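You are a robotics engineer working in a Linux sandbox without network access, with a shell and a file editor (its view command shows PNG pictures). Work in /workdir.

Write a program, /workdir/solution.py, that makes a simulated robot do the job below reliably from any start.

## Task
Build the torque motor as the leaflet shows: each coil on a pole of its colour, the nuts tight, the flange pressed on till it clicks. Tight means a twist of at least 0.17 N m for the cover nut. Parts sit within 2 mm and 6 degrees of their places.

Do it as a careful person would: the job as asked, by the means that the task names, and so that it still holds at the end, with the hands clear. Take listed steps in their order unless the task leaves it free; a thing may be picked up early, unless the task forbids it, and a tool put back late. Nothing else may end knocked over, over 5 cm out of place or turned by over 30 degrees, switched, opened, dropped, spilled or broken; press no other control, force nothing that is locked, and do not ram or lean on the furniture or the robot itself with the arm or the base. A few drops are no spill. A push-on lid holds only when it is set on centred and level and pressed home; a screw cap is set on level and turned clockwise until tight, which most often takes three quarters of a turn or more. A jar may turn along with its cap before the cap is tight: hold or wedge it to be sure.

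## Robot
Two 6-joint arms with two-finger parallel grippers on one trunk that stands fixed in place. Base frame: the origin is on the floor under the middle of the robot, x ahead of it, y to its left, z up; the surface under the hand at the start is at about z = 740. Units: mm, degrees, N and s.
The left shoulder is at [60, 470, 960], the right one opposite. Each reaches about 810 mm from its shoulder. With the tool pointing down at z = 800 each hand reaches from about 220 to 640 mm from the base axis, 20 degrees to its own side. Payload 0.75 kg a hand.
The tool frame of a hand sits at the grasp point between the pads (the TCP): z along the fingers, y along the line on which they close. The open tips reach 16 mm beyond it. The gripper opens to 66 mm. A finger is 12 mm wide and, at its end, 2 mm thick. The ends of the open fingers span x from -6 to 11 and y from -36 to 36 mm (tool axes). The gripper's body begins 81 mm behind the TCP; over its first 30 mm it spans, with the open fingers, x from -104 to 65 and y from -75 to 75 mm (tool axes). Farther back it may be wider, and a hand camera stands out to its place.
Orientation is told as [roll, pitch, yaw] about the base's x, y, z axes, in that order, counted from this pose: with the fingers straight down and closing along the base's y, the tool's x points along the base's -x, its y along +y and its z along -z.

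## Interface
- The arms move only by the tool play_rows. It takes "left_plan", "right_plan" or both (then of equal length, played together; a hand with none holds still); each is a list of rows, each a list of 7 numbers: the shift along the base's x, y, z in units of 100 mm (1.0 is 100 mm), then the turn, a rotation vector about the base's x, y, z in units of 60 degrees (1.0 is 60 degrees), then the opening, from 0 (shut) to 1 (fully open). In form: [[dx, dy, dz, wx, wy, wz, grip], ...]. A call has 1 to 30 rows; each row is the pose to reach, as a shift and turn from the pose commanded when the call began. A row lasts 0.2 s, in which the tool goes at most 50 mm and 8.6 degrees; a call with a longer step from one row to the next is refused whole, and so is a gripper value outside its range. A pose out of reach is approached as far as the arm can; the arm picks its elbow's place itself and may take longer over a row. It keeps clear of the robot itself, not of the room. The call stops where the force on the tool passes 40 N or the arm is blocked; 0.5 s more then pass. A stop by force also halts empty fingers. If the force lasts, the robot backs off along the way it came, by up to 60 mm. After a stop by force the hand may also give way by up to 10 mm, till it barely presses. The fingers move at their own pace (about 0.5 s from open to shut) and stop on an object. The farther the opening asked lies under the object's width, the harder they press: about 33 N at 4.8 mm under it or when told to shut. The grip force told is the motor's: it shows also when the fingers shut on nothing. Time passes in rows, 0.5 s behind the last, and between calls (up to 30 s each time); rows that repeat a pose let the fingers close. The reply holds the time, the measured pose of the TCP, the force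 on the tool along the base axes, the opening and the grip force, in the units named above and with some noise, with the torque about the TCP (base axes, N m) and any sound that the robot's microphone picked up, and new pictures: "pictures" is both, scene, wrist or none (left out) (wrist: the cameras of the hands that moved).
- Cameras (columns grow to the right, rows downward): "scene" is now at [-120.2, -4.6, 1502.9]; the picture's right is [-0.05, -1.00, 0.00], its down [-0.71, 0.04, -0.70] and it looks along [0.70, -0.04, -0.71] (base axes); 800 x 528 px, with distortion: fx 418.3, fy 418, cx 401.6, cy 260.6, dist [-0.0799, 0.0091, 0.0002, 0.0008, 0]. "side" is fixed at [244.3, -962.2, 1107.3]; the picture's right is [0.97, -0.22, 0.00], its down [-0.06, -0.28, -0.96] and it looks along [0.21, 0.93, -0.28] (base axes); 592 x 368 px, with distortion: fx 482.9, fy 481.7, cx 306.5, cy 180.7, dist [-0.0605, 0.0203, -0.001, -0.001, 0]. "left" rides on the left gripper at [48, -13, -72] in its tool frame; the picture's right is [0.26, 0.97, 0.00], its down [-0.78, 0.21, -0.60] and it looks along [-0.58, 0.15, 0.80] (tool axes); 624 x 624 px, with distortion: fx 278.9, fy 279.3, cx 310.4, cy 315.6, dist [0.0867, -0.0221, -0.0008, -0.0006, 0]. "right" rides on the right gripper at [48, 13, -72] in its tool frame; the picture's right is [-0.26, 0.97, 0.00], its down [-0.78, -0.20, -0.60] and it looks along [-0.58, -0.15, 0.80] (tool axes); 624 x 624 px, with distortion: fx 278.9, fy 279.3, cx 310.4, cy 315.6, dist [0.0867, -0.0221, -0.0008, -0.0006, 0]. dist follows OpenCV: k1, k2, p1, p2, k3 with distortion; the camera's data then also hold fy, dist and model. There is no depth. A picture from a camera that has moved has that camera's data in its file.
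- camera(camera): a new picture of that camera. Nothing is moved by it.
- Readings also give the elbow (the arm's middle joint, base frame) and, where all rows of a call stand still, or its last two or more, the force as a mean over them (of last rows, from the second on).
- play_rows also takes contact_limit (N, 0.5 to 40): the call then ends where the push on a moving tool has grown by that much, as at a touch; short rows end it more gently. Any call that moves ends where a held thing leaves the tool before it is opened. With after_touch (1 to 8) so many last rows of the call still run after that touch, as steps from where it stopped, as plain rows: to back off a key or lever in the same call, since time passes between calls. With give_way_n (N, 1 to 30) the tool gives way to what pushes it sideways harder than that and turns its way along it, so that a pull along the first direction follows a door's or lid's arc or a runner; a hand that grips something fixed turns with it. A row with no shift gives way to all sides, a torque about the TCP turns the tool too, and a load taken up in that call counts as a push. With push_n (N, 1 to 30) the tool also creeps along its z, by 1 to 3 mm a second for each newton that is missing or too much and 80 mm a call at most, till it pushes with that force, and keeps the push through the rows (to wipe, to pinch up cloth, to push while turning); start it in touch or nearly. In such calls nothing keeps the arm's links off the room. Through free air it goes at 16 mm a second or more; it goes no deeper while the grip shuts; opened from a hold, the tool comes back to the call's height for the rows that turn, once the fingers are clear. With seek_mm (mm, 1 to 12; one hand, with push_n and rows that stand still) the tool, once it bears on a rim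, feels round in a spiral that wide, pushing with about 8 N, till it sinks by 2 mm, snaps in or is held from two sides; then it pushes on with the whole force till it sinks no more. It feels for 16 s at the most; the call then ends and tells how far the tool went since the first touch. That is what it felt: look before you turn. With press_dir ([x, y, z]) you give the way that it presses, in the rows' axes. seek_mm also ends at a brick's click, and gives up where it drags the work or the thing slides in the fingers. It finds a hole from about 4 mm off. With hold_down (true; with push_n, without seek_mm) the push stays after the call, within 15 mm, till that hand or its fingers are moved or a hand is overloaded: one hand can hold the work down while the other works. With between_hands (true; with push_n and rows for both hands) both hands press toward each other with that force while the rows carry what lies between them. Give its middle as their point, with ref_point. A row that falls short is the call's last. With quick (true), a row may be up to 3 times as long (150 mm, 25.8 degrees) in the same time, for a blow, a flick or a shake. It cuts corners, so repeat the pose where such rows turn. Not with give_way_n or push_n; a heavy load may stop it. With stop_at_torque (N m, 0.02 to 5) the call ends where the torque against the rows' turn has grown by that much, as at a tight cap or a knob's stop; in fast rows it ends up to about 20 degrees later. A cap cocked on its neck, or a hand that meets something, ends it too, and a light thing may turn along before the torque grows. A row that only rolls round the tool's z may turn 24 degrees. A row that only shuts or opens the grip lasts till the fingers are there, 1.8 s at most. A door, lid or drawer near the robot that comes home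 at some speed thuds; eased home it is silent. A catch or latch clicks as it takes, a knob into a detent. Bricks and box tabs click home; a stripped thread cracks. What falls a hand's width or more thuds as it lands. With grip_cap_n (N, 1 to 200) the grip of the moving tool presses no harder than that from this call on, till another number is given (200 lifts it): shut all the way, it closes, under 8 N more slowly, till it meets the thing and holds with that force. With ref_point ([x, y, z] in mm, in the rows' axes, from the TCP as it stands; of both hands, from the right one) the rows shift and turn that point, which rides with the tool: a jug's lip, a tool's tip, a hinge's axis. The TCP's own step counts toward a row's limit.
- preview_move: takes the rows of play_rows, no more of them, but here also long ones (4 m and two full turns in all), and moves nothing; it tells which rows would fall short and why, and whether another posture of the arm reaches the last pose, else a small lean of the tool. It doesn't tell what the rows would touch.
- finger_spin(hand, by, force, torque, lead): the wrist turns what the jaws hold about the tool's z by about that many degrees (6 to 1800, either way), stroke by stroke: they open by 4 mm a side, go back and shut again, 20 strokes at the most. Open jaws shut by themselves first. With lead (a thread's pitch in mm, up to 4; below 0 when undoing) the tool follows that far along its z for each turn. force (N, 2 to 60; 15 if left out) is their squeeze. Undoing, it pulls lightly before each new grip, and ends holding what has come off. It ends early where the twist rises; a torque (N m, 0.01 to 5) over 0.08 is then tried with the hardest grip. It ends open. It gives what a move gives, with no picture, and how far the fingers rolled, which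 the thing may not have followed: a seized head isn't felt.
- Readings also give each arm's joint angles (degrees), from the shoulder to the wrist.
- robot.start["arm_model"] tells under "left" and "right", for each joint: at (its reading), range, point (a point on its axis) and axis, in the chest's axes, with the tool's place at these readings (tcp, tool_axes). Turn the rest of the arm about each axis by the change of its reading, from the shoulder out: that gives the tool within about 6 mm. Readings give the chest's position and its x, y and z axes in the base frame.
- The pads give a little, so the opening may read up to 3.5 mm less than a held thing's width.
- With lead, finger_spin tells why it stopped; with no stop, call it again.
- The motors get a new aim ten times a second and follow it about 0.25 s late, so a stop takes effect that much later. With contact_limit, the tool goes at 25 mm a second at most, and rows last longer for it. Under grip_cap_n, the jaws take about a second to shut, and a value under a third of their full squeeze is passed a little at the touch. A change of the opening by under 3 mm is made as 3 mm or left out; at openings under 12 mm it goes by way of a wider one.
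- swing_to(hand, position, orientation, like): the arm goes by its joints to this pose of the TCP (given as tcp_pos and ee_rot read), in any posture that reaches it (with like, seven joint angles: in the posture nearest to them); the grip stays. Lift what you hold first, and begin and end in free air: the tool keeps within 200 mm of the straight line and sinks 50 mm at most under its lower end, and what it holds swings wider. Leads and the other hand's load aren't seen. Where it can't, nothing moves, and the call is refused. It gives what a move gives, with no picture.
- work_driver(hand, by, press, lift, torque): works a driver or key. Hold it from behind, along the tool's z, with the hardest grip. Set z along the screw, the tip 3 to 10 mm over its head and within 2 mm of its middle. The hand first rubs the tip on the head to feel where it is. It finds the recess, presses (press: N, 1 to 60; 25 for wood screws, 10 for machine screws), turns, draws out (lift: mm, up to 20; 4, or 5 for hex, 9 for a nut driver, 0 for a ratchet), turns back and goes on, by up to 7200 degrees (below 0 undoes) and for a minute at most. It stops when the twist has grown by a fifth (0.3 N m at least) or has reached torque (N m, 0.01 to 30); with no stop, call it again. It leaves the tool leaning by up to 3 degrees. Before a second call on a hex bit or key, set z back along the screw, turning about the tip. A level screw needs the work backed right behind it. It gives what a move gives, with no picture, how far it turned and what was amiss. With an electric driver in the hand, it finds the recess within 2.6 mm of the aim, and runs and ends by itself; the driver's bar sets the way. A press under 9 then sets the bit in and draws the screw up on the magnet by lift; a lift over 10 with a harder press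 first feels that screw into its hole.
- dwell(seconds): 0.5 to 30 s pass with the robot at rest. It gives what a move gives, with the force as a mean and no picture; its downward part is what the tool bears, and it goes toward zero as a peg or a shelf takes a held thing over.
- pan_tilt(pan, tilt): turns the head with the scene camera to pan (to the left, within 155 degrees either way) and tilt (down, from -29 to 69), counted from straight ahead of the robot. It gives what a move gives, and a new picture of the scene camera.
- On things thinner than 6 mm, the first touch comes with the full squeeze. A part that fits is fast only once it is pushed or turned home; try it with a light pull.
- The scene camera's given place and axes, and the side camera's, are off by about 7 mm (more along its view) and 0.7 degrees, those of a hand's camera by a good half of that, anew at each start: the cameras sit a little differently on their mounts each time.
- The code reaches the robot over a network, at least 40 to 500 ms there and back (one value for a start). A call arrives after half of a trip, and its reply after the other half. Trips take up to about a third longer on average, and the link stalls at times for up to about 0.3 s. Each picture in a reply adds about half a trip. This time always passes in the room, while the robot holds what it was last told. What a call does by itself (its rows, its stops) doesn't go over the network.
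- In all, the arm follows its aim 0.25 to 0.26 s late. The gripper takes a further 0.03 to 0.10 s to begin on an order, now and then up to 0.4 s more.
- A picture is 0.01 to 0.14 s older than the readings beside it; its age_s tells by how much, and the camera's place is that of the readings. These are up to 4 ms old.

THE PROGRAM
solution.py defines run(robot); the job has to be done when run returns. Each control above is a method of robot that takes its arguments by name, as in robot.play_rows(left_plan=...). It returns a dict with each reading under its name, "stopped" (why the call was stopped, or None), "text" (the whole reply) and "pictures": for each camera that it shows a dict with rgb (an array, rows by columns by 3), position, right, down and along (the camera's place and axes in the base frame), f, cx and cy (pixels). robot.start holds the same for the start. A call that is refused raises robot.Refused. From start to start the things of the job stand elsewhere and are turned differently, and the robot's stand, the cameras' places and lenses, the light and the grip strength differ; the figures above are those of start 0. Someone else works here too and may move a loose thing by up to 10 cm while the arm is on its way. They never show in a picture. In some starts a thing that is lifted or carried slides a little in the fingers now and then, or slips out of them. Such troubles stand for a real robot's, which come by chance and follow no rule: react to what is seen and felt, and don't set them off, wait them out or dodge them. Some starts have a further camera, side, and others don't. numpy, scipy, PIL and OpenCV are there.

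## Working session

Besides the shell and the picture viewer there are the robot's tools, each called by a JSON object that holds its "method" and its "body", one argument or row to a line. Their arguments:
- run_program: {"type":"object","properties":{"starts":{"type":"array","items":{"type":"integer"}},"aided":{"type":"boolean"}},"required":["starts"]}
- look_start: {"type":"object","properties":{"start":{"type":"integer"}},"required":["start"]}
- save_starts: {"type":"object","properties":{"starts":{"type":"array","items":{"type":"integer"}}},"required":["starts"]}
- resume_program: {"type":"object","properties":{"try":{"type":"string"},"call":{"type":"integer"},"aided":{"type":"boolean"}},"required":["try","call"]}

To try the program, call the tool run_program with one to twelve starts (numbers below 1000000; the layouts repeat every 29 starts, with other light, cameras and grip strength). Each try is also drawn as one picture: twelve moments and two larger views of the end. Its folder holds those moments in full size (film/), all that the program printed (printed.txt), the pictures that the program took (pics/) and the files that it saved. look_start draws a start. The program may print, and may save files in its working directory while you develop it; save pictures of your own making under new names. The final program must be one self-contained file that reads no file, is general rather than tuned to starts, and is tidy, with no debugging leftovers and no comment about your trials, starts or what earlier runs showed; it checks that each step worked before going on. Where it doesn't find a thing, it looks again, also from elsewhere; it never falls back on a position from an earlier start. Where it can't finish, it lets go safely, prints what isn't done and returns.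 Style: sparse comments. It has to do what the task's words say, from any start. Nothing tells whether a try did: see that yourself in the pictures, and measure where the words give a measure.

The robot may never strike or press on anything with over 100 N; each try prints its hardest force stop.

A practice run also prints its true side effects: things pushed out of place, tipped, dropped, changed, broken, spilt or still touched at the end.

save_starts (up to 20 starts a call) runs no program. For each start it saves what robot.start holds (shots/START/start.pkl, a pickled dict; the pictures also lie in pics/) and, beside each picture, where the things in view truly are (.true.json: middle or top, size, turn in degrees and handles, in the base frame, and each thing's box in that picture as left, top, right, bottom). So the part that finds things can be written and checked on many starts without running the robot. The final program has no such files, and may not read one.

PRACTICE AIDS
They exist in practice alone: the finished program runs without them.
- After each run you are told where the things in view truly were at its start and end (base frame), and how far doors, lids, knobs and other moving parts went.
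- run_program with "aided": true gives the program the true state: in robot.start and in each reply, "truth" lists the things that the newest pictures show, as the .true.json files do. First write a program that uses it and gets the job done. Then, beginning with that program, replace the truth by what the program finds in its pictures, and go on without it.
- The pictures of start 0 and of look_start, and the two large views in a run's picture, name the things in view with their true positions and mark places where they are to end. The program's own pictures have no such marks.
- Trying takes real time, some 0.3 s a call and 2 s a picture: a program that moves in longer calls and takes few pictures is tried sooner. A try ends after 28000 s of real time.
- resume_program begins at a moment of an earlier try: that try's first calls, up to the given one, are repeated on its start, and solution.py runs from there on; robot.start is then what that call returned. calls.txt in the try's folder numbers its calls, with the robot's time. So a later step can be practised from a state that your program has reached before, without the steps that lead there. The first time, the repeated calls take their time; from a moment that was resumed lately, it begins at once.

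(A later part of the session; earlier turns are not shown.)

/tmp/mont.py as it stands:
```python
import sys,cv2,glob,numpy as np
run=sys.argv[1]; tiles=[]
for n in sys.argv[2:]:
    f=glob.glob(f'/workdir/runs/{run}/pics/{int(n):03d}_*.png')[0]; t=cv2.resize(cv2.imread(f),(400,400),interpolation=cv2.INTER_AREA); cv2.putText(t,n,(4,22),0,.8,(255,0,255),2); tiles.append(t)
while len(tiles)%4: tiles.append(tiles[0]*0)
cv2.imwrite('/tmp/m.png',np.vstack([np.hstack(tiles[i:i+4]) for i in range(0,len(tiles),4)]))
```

View /workdir/runs/036_start143/film.png

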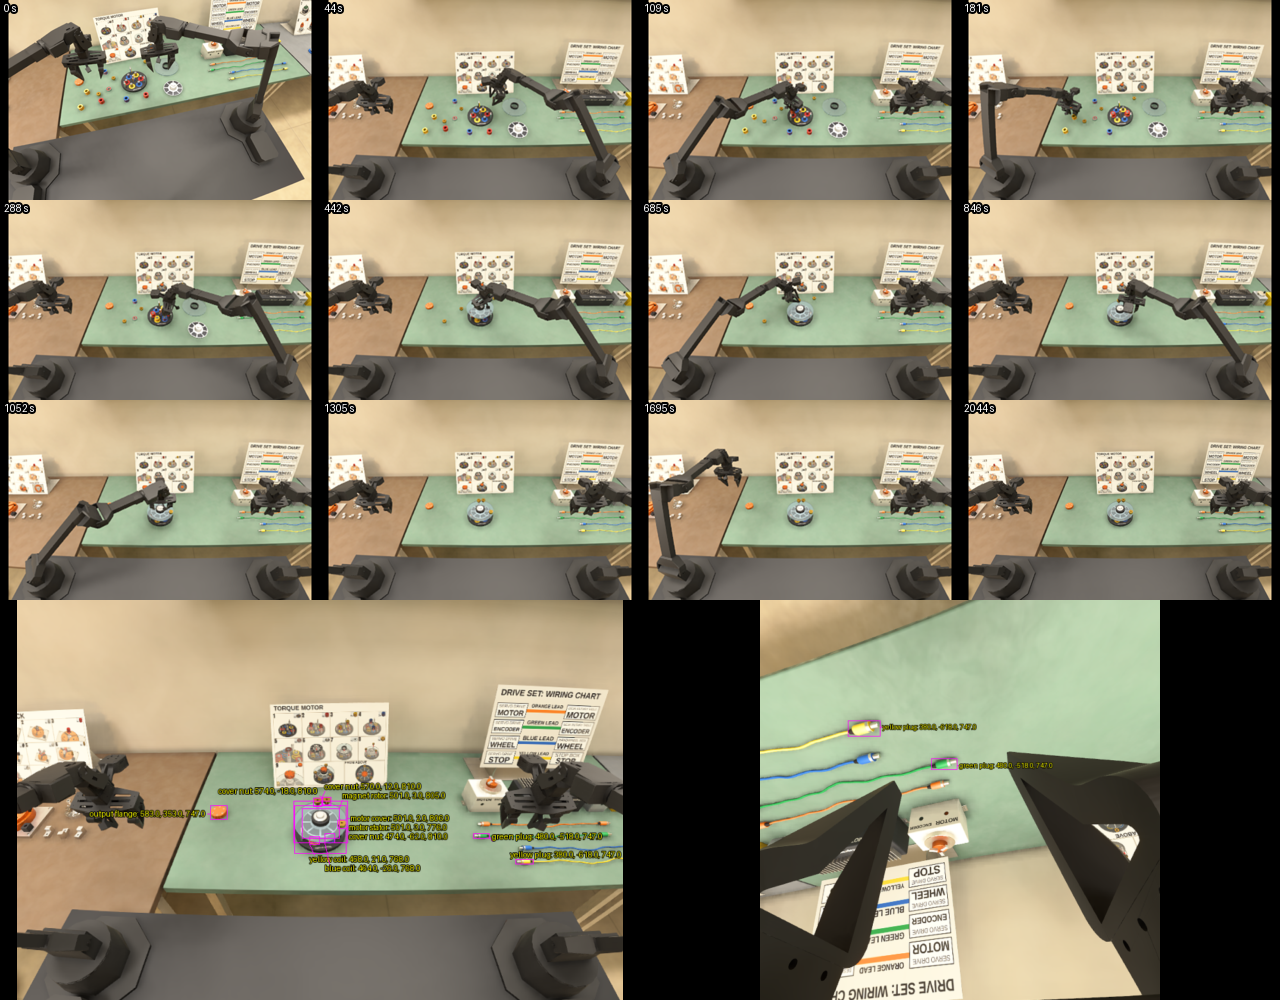

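View /workdir/runs/036_start148/film.png

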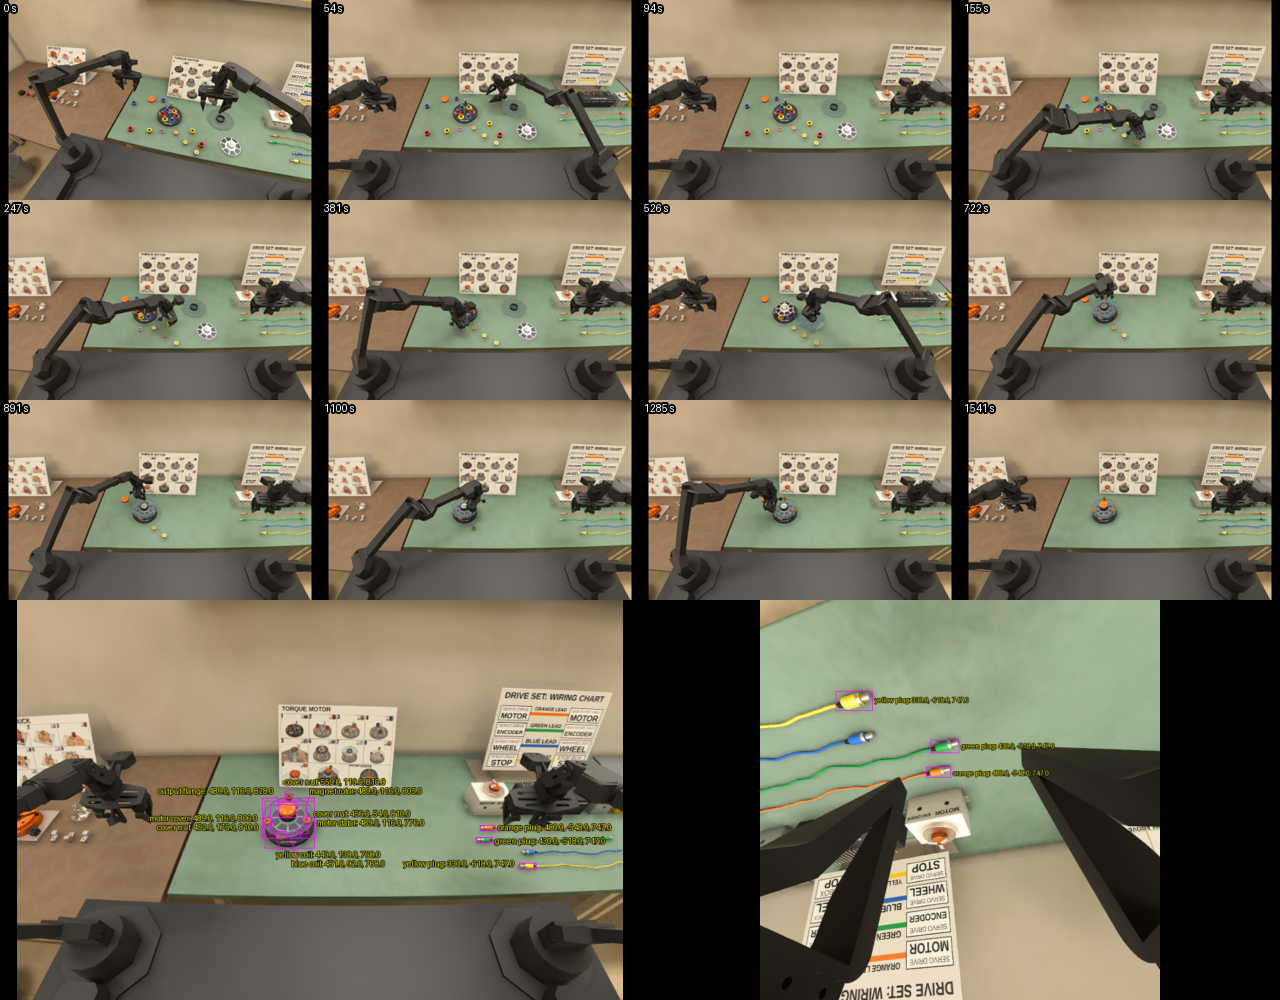

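```bash
cd /workdir; ls runs/036_start148/pics | wc -l; ls runs/036_start148/pics | grep png | tr '\n' ' '; echo; head -5 runs/036_start148/calls.txt; cat runs/036_start148/printed.txt; cat runs/036_start143/printed.txt
```

```text
272
000_left.png 000_right.png 000_scene.png 000_side.png 003_left.png 007_right.png 008_scene.png 010_left.png 013_left.png 016_left.png 018_left.png 021_left.png 025_right.png 028_right.png 032_right.png 034_right.png 037_right.png 039_right.png 042_right.png 046_left.png 049_left.png 051_left.png 054_left.png 057_left.png 065_left.png 068_left.png 091_left.png 094_left.png 096_left.png 105_left.png 107_left.png 121_left.png 124_left.png 126_left.png 133_left.png 135_left.png 165_left.png 167_left.png 170_left.png 176_left.png 179_left.png 198_left.png 200_left.png 203_left.png 209_left.png 211_left.png 230_left.png 232_left.png 234_left.png 245_left.png 247_left.png 259_left.png 261_left.png 263_left.png 270_left.png 272_left.png 286_left.png 289_right.png 291_right.png 299_right.png 309_left.png 311_left.png 319_left.png 322_left.png 346_left.png 349_right.png 351_right.png 358_right.png 367_left.png 369_left.png 385_right.png 389_left.png 391_left.png 393_left.png 395_left.png 397_left.png 399_left.png 402_left.png 409_left.png 411_left.png 433_left.png 435_left.png 437_left.png 445_left.png 448_left.png 455_left.png 459_left.png 461_left.png 465_left.png 473_left.png 484_left.png 493_left.png 500_left.png 513_left.png 521_left.png 529_left.png 538_left.png 540_left.png 543_left.png 545_left.png 552_left.png 554_left.png 560_left.png 564_left.png 566_left.png 570_left.png 579_left.png 587_left.png 595_left.png 606_left.png 614_left.png 622_left.png 630_left.png 632_left.png 634_left.png 643_left.png 645_left.png 669_left.png 673_left.png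 675_left.png 679_left.png 687_left.png 694_left.png 702_left.png 710_left.png 717_left.png 726_left.png 738_left.png 740_left.png 742_left.png 749_left.png 751_left.png 778_left.png 782_left.png 783_left.png 792_left.png 
1 1.6 s swing_to
2 3.9 s play_rows
3 5.0 s play_rows
4 6.5 s swing_to
5 9.9 s play_rows
Starting the step again: stopped in row 7 (left hand): the held thing left the tool; the commanded pose is now the measured one
Starting the step again: stopped in row 12 (right hand): the held thing left the tool; the commanded pose is now the measured one
Starting the step again: the cover nut could not be taken
Starting the step again: no way was found to stand the cover nut up
Starting the step again: no way was found to stand the cover nut up
Starting the step again: no way was found to stand the cover nut up
Gave up because no way was found to stand the cover nut up. Not done: cover nut, output flange
```

```bash
cd /workdir; python /tmp/mont.py 036_start148 068 135 179 272 286 311 322 346; cp /tmp/m.png /tmp/m148.png; ls runs/036_start143/pics | grep png | tr '\n' ' ' | cut -c1-4000 | tail -c 2200
```

```text
ng 618_left.png 620_left.png 622_left.png 624_left.png 626_left.png 628_left.png 631_right.png 633_right.png 635_right.png 638_left.png 640_left.png 643_left.png 645_left.png 647_left.png 649_left.png 652_right.png 654_right.png 656_right.png 659_left.png 661_left.png 663_left.png 665_left.png 667_left.png 670_left.png 673_right.png 675_right.png 677_right.png 680_left.png 682_left.png 684_left.png 686_left.png 688_left.png 690_left.png 693_right.png 695_right.png 697_right.png 701_left.png 703_left.png 705_left.png 707_left.png 709_left.png 711_left.png 714_right.png 716_right.png 718_right.png 721_left.png 723_left.png 725_left.png 727_left.png 730_left.png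 732_left.png 735_right.png 737_right.png 739_right.png 742_left.png 744_left.png 746_left.png 748_left.png 750_left.png 752_left.png 755_right.png 757_right.png 759_right.png 763_left.png 765_left.png 767_left.png 769_left.png 771_left.png 773_left.png 776_right.png 778_right.png 780_right.png 783_left.png 785_left.png 787_left.png 789_left.png 791_left.png 793_left.png 797_right.png 799_right.png 801_right.png 804_left.png 806_left.png 808_left.png 810_left.png 812_left.png 814_left.png 817_right.png 819_right.png 821_right.png 824_left.png 826_left.png 828_left.png 831_left.png 833_left.png 835_left.png 838_right.png 840_right.png 842_right.png 847_right.png 849_right.png 852_left.png 854_left.png 856_left.png 858_left.png 860_left.png 862_left.png 864_left.png 866_left.png 869_left.png 871_left.png 874_right.png 876_right.png 878_right.png 881_left.png 883_left.png 885_left.png 887_left.png 889_left.png 891_left.png 894_right.png 896_right.png 898_right.png 901_left.png 903_left.png 905_left.png 908_left.png 910_left.png 912_left.png 915_right.png 917_right.png 919_right.png 922_left.png 924_left.png 926_left.png 928_left.png 930_left.png 932_left.png 935_right.png 937_right.png 939_right.png 942_left.png 944_left.png 946_left.png 949_left.png 951_left.png 953_left.png 956_right.png 958_right.png 960_right.png 962_right.png 965_left.png 967_left.png 969_left.png 971_left.png 973_left.png 975_left.png 980_left.png 982_left.png 984_left.png 986_left.png 988_left.png 993_left.png 996_left.png 998_left.png 
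```

View /tmp/m148.png

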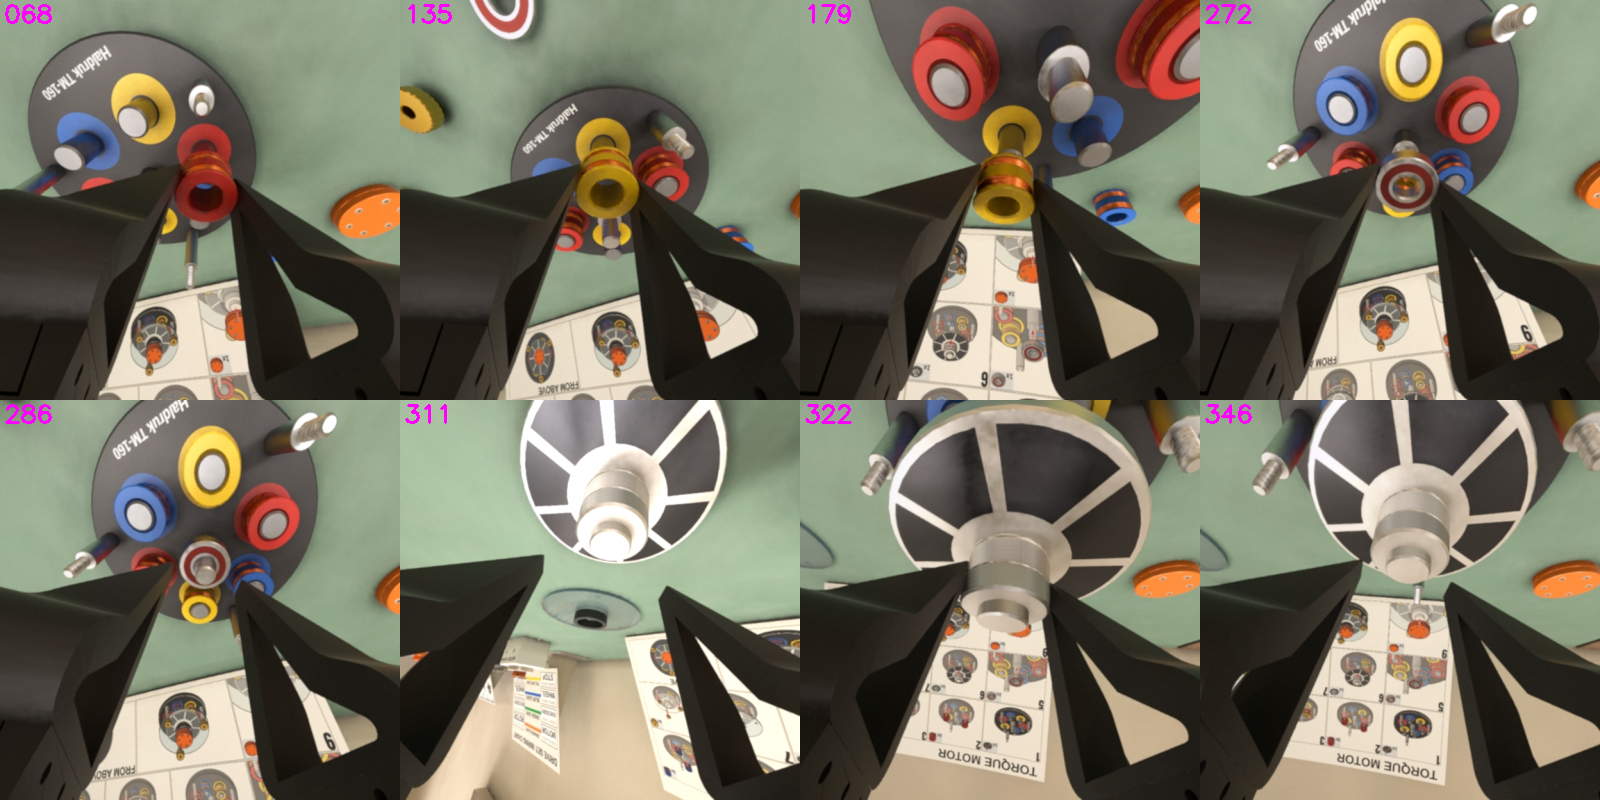

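```bash
cd /workdir; cp -r dev/src dev/src_v9; cat dev/src/20_vision.py; ls runs/036_start143/pics | grep png | tr '\n' ' ' | cut -c1000-2100
```

```text
# ---------------------------------------------------------------- pictures and shapes

def sample(image, uv):
    flat = np.ascontiguousarray(uv, np.float32).reshape(-1, 2)
    padded = np.resize(flat, (len(flat) // 1000 + 1, 1000, 2))
    values = cv2.remap(image, padded, None, cv2.INTER_LINEAR, borderMode=cv2.BORDER_CONSTANT)
    return values.reshape(-1, *image.shape[2:])[:len(flat)].reshape(*uv.shape[:-1], *image.shape[2:])


def grid(*axes):
    return np.stack(np.meshgrid(*axes, indexing='ij'), -1).reshape(-1, len(axes))


def circle(r, z, n=24):
    a = (np.arange(n) + 0.5) * 2 * np.pi / n
    return np.c_[r * np.cos(a), r * np.sin(a), np.full(n, z)]


def span(reach, step):
    return np.arange(-int(reach / step), int(reach / step) + 1) * float(step)


def grain_of(lab):
    """Per pixel, the direction of its edge as a doubled angle, with a length of up to 1."""
    gx, gy = (cv2.Sobel(lab, -1, dx, 1 - dx, scale=1 / 8) for dx in (1, 0))
    xx, yy, xy = (cv2.GaussianBlur((a * b).sum(2), (0, 0), 0.8) for a, b in ((gx, gx), (gy, gy), (gx, gy)))
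    return np.dstack([xx - yy, 2 * xy]) / (xx + yy + 6)[..., None]


class Picture:
    """A camera picture with its lens, its pose (R, t) and the pixels that nothing of the robot hides."""

    def __init__(self, data):
        self.focal = np.array([data['f'], data.get('fy', data['f'])])
        self.centre = np.array([data['cx'], data['cy']])
        self.lens = np.array(data.get('dist', np.zeros(5)), float)
        self.R = Rotation.from_matrix(np.array([data['right'], data['down'], data['along']]).T).as_matrix()
        self.t = np.array(data['position'], float)
        rgb = np.asarray(data['rgb'], np.float32) / 255
        self.lab = cv2.GaussianBlur(cv2.cvtColor(rgb, cv2.COLOR_RGB2Lab), (0, 0), 0.7)
        self.free = np.pad(np.ones(np.array(self.lab.shape[:2]) - 8, np.float32), 4)
        self.grain = grain_of(self.lab)
        self.blurred = {0: self.grain}

    def distort(self, x):
        k1, k2, p1, p2, k3 = self.lens
        a, b = x[..., 0], x[..., 1]
        r2 = np.minimum(a * a + b * b, 3.0)
        gain = 1 + r2 * (k1 + r2 * (k2 + r2 * k3))
        bent = [a * gain + 2 * p1 * a * b + p2 * (r2 + 2 * a * a), b * gain + p1 * (r2 + 2 * b * b) + 2 * p2 * a * b]
        return np.stack(bent, -1) * self.focal + self.centre

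    def project(self, P):
        X = (P - self.t) @ self.R
        return self.distort(X[..., :2] / np.maximum(X[..., 2:], 1.0))

    def blank(self, P):
        """Takes the outline of these points out of what may be looked at."""
        mask = np.zeros(self.free.shape, np.uint8)
        pixels = self.project(P[(P - self.t) @ self.R[:, 2] > 12]).round().astype(np.int32)
        cv2.fillConvexPoly(mask, cv2.convexHull(pixels), 1)
        self.free[cv2.dilate(mask, np.ones((9, 9))) > 0] = 0

    def shown(self, P):
        uv = self.project(P)
        return sample(self.lab, uv)[sample(self.free, uv) > 0.99]

    def tints(self, P):
        """The colours at these points with the brightness taken out."""
        lab = self.shown(P)
        return 70 * lab[:, 1:] / (lab[:, :1] + 16)

    def colour(self, P):
        """The name of the colour that most of these points have."""
        lab = self.shown(P)
        if len(lab) < 4:
            return None
        light, a, b = np.median(lab, 0)
        if np.hypot(a, b) < 16:
            return 'dark' if light < 55 else 'pale'
        hue = deg(np.arctan2(b, a))
        return ['green', 'blue', 'red', 'orange', 'yellow', 'green'][np.digitize(hue, [-140, -30, 53, 80, 116])]

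    def outline(self, P, T):
        """Pixels and unit normals of edge points P with tangents T."""
        uv = self.project(P)
        d = self.project(P + 0.1 * T) - uv
        return uv, d[..., ::-1] * [1, -1] / (norm(d, axis=-1, keepdims=True) + 1e-9)

    def agreement(self, uv, normals, blur=0):
        """Per point, how well the picture's edges run the expected way: 1 along, 0 no edge, -1 across."""
        if blur not in self.blurred:
            self.blurred[blur] = cv2.GaussianBlur(self.grain, (0, 0), blur)
        x, y = normals[..., 0], normals[..., 1]
        grain = sample(self.blurred[blur], uv)
        return (grain[..., 0] * (x * x - y * y) + grain[..., 1] * 2 * x * y) * sample(self.free, uv)

    def edges(self, uv, normals, reach):
        """Shift along each normal to the best colour edge, and that edge's strength."""
        steps = np.arange(-reach - 1, reach + 1.01, 0.5)
        across = uv[:, None] + steps[:, None] * normals[:, None]
        along = normals[:, None, ::-1] * [1, -1]
        profile = sum(sample(self.lab, across + k * along) for k in (-1, 0, 1)) / 3
        slope, steps = norm(profile[:, 2:] - profile[:, :-2], axis=2), steps[1:-1]
        peak = (slope[:, 1:-1] >= slope[:, :-2]) & (slope[:, 1:-1] > slope[:, 2:])
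        merit = peak * np.sqrt(slope[:, 1:-1]) * np.exp(-0.5 * (steps[1:-1] / reach) ** 2)
        k, i = merit.argmax(1) + 1, np.arange(len(uv))
        a, b, c = slope[i, k - 1], slope[i, k], slope[i, k + 1]
        return steps[k] + 0.5 * np.clip(0.5 * (a - c) / np.minimum(a - 2 * b + c, -1e-6), -1, 1), b * peak.any(1)


def hidden(P, eye, solids):
    """Which points lie behind upright cylinders (x, y, radius, bottom, top)."""
    x, y, r, z0, z1 = np.reshape(solids, (-1, 5)).T
    d = eye - P
    ox, oy, dz = P[:, :1] - x, P[:, 1:2] - y, np.where(np.abs(d[:, 2:]) < 1e-6, 1e-6, d[:, 2:])
    a, b = (d[:, :2] ** 2).sum(1, keepdims=True) + 1e-9, ox * d[:, :1] + oy * d[:, 1:2]
    root = np.sqrt(np.maximum(b * b - a * (ox * ox + oy * oy - (r - 0.15) ** 2), 0))
    za, zb = (z0 + 0.15 - P[:, 2:]) / dz, (z1 - 0.15 - P[:, 2:]) / dz
    near = np.maximum(np.maximum((-b - root) / a, np.minimum(za, zb)), 0)
    return (np.minimum(np.minimum((-b + root) / a, np.maximum(za, zb)), 1) > near).any(1)


class Shape:
    """Upright cylinders (x, y, radius, bottom, top) and the circles (x, y, radius, height) that show on them."""

    def __init__(self, solids=(), circles=(), spacing=2.5, masks=()):
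        self.solids, self.circles, self.spacing = list(solids), list(circles), spacing
        self.masks = self.solids + list(masks)

    def points(self, eye):
        """Edge points seen from `eye`, with their tangents."""
        P, T = [], []
        for x, y, r, z in self.circles:
            rim = circle(1, 0, int(np.clip(2 * np.pi * r / self.spacing, 8, 120)))
            P.append(r * rim + [x, y, z])
            T.append(np.cross(UP, rim))
        for x, y, r, z0, z1 in self.solids:
            d = eye[:2] - [x, y]
            heights = np.arange(z0 + 2, z1 - 1.5, self.spacing)
            for sign in (-1, 1) if norm(d) > 1.2 * r else ():
                P.append(polar(r, bearing_of(d) + sign * np.arccos(r / norm(d))) + [x, y, 0] + heights[:, None] * UP)
                T.append(np.tile(UP, (len(heights), 1)))
        P, T = np.vstack(P), np.vstack(T)
        seen = ~hidden(P, eye, self.masks)
        return P[seen], T[seen]


def placed(picture, shape, R, t):
    P, T = shape.points((picture.t - t) @ R)
    return P @ R.T + t, T @ R.T


def search(picture, shape, R, t, shifts, blur=0):
    """How well the shape's edges show with it shifted by each of `shifts`."""
    P, T = placed(picture, shape, R, t)
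    uv, normals = picture.outline(P, T)
    scores = [picture.agreement(picture.project(P + part[:, None]), normals, blur).mean(1)
              for part in np.array_split(shifts, len(shifts) * len(P) // 40000 + 1)]
    return np.concatenate(scores)


class Fit:
    """A shape's pose refined on the picture's edges; `doubt` is the prior spread (mm, degrees) along `axes`."""

    def __init__(self, picture, shape, R, t, doubt, axes=EYE, reaches=(4, 3, 2, 2), pivot=(0, 0, 0)):
        basis = np.kron(np.eye(2), axes) * np.r_[doubt[:3], rad(doubt[3:])]
        total = np.zeros(6)
        self.R, self.t, self.support, self.count, self.in_view = R, t, 0.0, 0, 0.0
        self.information = np.zeros((6, 6))
        for reach in reaches:
            P, T = placed(picture, shape, self.R, self.t)
            uv, normals = picture.outline(P, T)
            free = sample(picture.free, uv) > 0.99
            if free.sum() < 12:
                self.support = 0.0
                return
            P, uv, normals = P[free], uv[free], normals[free]
            shift, strength = picture.edges(uv, normals, reach)
            middle = self.t + self.R @ pivot
            moves = np.stack([((picture.project(P + 0.05 * e) - uv) * normals).sum(1) / 0.05 for e in EYE], 1)
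            J = np.c_[moves, np.cross(P - middle, moves)]
            A, step = J @ basis, np.zeros(6)
            for _ in range(5):
                miss = shift - A @ step
                weight = np.clip(strength / 4 - 0.4, 0, 1) / (1 + (miss / (reach / 4)) ** 2) ** 2 / (reach / 4) ** 2
                step = np.linalg.solve(A.T @ (A * weight[:, None]) + np.eye(6), A.T @ (weight * shift) - total)
            total += step
            move = basis @ step
            self.R = turn(move[3:]) @ self.R
            self.t = middle + move[:3] - self.R @ pivot
            self.support = np.mean((np.abs(miss) < np.maximum(0.8, 0.15 * norm(moves, axis=1))) & (strength > 2.5))
            self.count, self.in_view = len(P), free.mean()
            self.information = J.T @ (J * weight[:, None])


def peaks(score, xs, ys, least, most):
    i, j = np.nonzero((score == cv2.dilate(score, np.ones((9, 9)))) & (score > least))
    return [np.array([xs[i[k]], ys[j[k]], TABLE]) for k in np.argsort(-score[i, j])[:most]]


def blots(picture, middle, reach):
    """Places on the table around `middle` whose colour is not the table's."""
    xs, ys = (x + span(reach, 3) for x in middle[:2])
    uv = picture.project(grid(xs, ys, [TABLE + 14])).reshape(len(xs), len(ys), 2)
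    tint, free = sample(picture.lab, uv)[..., 1:], sample(picture.free, uv) > 0.99
    odd = np.minimum(norm(tint - np.median(tint[free], 0), axis=2), 30) * free
    return peaks(cv2.GaussianBlur(odd, (0, 0), 2.5) - cv2.GaussianBlur(odd, (0, 0), 7), xs, ys, 5, 30)


def round_things(picture, height, radii, middle, reach, cell, most):
    """Places on the table around `middle` where level circles of these radii show at this height, best first."""
    xs, ys = (x + span(reach, cell) for x in middle[:2])
    uv = picture.project(grid(xs, ys, [TABLE + height])).reshape(len(xs), len(ys), 2)
    grain = grain_of(sample(picture.lab, uv)) * cv2.erode(sample(picture.free, uv), np.ones((3, 3)))[..., None]
    x, y = np.meshgrid(*[span(max(radii) + 3 * cell, cell)] * 2)
    ring = sum(np.exp(-0.5 * ((np.hypot(x, y) - r) / (0.8 * cell)) ** 2) for r in radii)
    waves = [ring * wave(2 * np.arctan2(y, x)) / ring.sum() for wave in (np.cos, np.sin)]
    score = sum(cv2.filter2D(grain[..., k], -1, waves[k], borderType=cv2.BORDER_CONSTANT) for k in (0, 1))
    return peaks(score, xs, ys, 0.3, most)
g 307_right.png 325_right.png 329_left.png 331_left.png 338_left.png 340_left.png 353_left.png 357_left.png 359_left.png 363_left.png 373_left.png 382_left.png 392_left.png 403_left.png 414_left.png 421_left.png 429_left.png 437_left.png 447_left.png 455_left.png 457_left.png 460_left.png 468_left.png 470_left.png 477_left.png 481_left.png 485_right.png 490_right.png 508_right.png 523_right.png 537_right.png 547_right.png 555_right.png 565_right.png 567_right.png 569_right.png 584_left.png 586_left.png 588_left.png 591_left.png 593_left.png 595_left.png 597_left.png 599_left.png 601_left.png 603_left.png 605_left.png 607_left.png 610_right.png 612_right.png 614_right.png 618_left.png 620_left.png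 622_left.png 624_left.png 626_left.png 628_left.png 631_right.png 633_right.png 635_right.png 638_left.png 640_left.png 643_left.png 645_left.png 647_left.png 649_left.png 652_right.png 654_right.png 656_right.png 659_left.png 661_left.png 663_left.png 665_left.png 667_left.png 670_left.png 673_right.png 675_right.png 677_right.png 680_left.png 682_left.png 684_left.png 686_left.png 688_left.
```

```bash
cd /workdir; python /tmp/mont.py 036_start143 565 567 569 584 586 588 591 593 595 597 599 601; sed -n 495,530p runs/036_start143/calls.txt | tr '\n' ';'; cat runs/036_start143/pics/584_left.json | head -c 900
```

```text
495 983.0 s play_rows;496 985.5 s play_rows;497 987.6 s play_rows;498 988.5 s swing_to;499 990.0 s play_rows;500 990.9 s play_rows;501 992.0 s play_rows;502 993.6 s play_rows;503 994.5 s swing_to;504 995.8 s play_rows;505 998.2 s play_rows;506 999.1 s swing_to;507 1000.3 s play_rows;508 1001.8 s play_rows;509 1002.6 s play_rows;510 1006.7 s play_rows;511 1007.6 s play_rows;512 1013.1 s play_rows;513 1014.0 s play_rows;514 1015.7 s play_rows;515 1016.6 s play_rows;516 1017.9 s play_rows;517 1018.7 s play_rows;518 1019.8 s play_rows;519 1021.1 s play_rows;520 1024.7 s play_rows;521 1025.6 s swing_to;522 1026.5 s play_rows;523 1027.6 s play_rows;524 1029.3 s play_rows;525 1033.8 s play_rows;526 1034.7 s swing_to;527 1038.2 s play_rows;528 1039.1 s play_rows;529 1042.8 s play_rows;530 1043.8 s play_rows;{"position": [416.4, 92.5, 1019.9], "right": [0.4987, 0.862, -0.0914], "down": [0.6215, -0.2821, 0.7309], "along": [0.6042, -0.4213, -0.6764], "f": 278.9, "cx": 310.4, "cy": 315.6, "fy": 279.3, "dist": [0.0867, -0.0221, -0.0008, -0.0006, 0], "model": "radial", "age_s": 0.031}
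```

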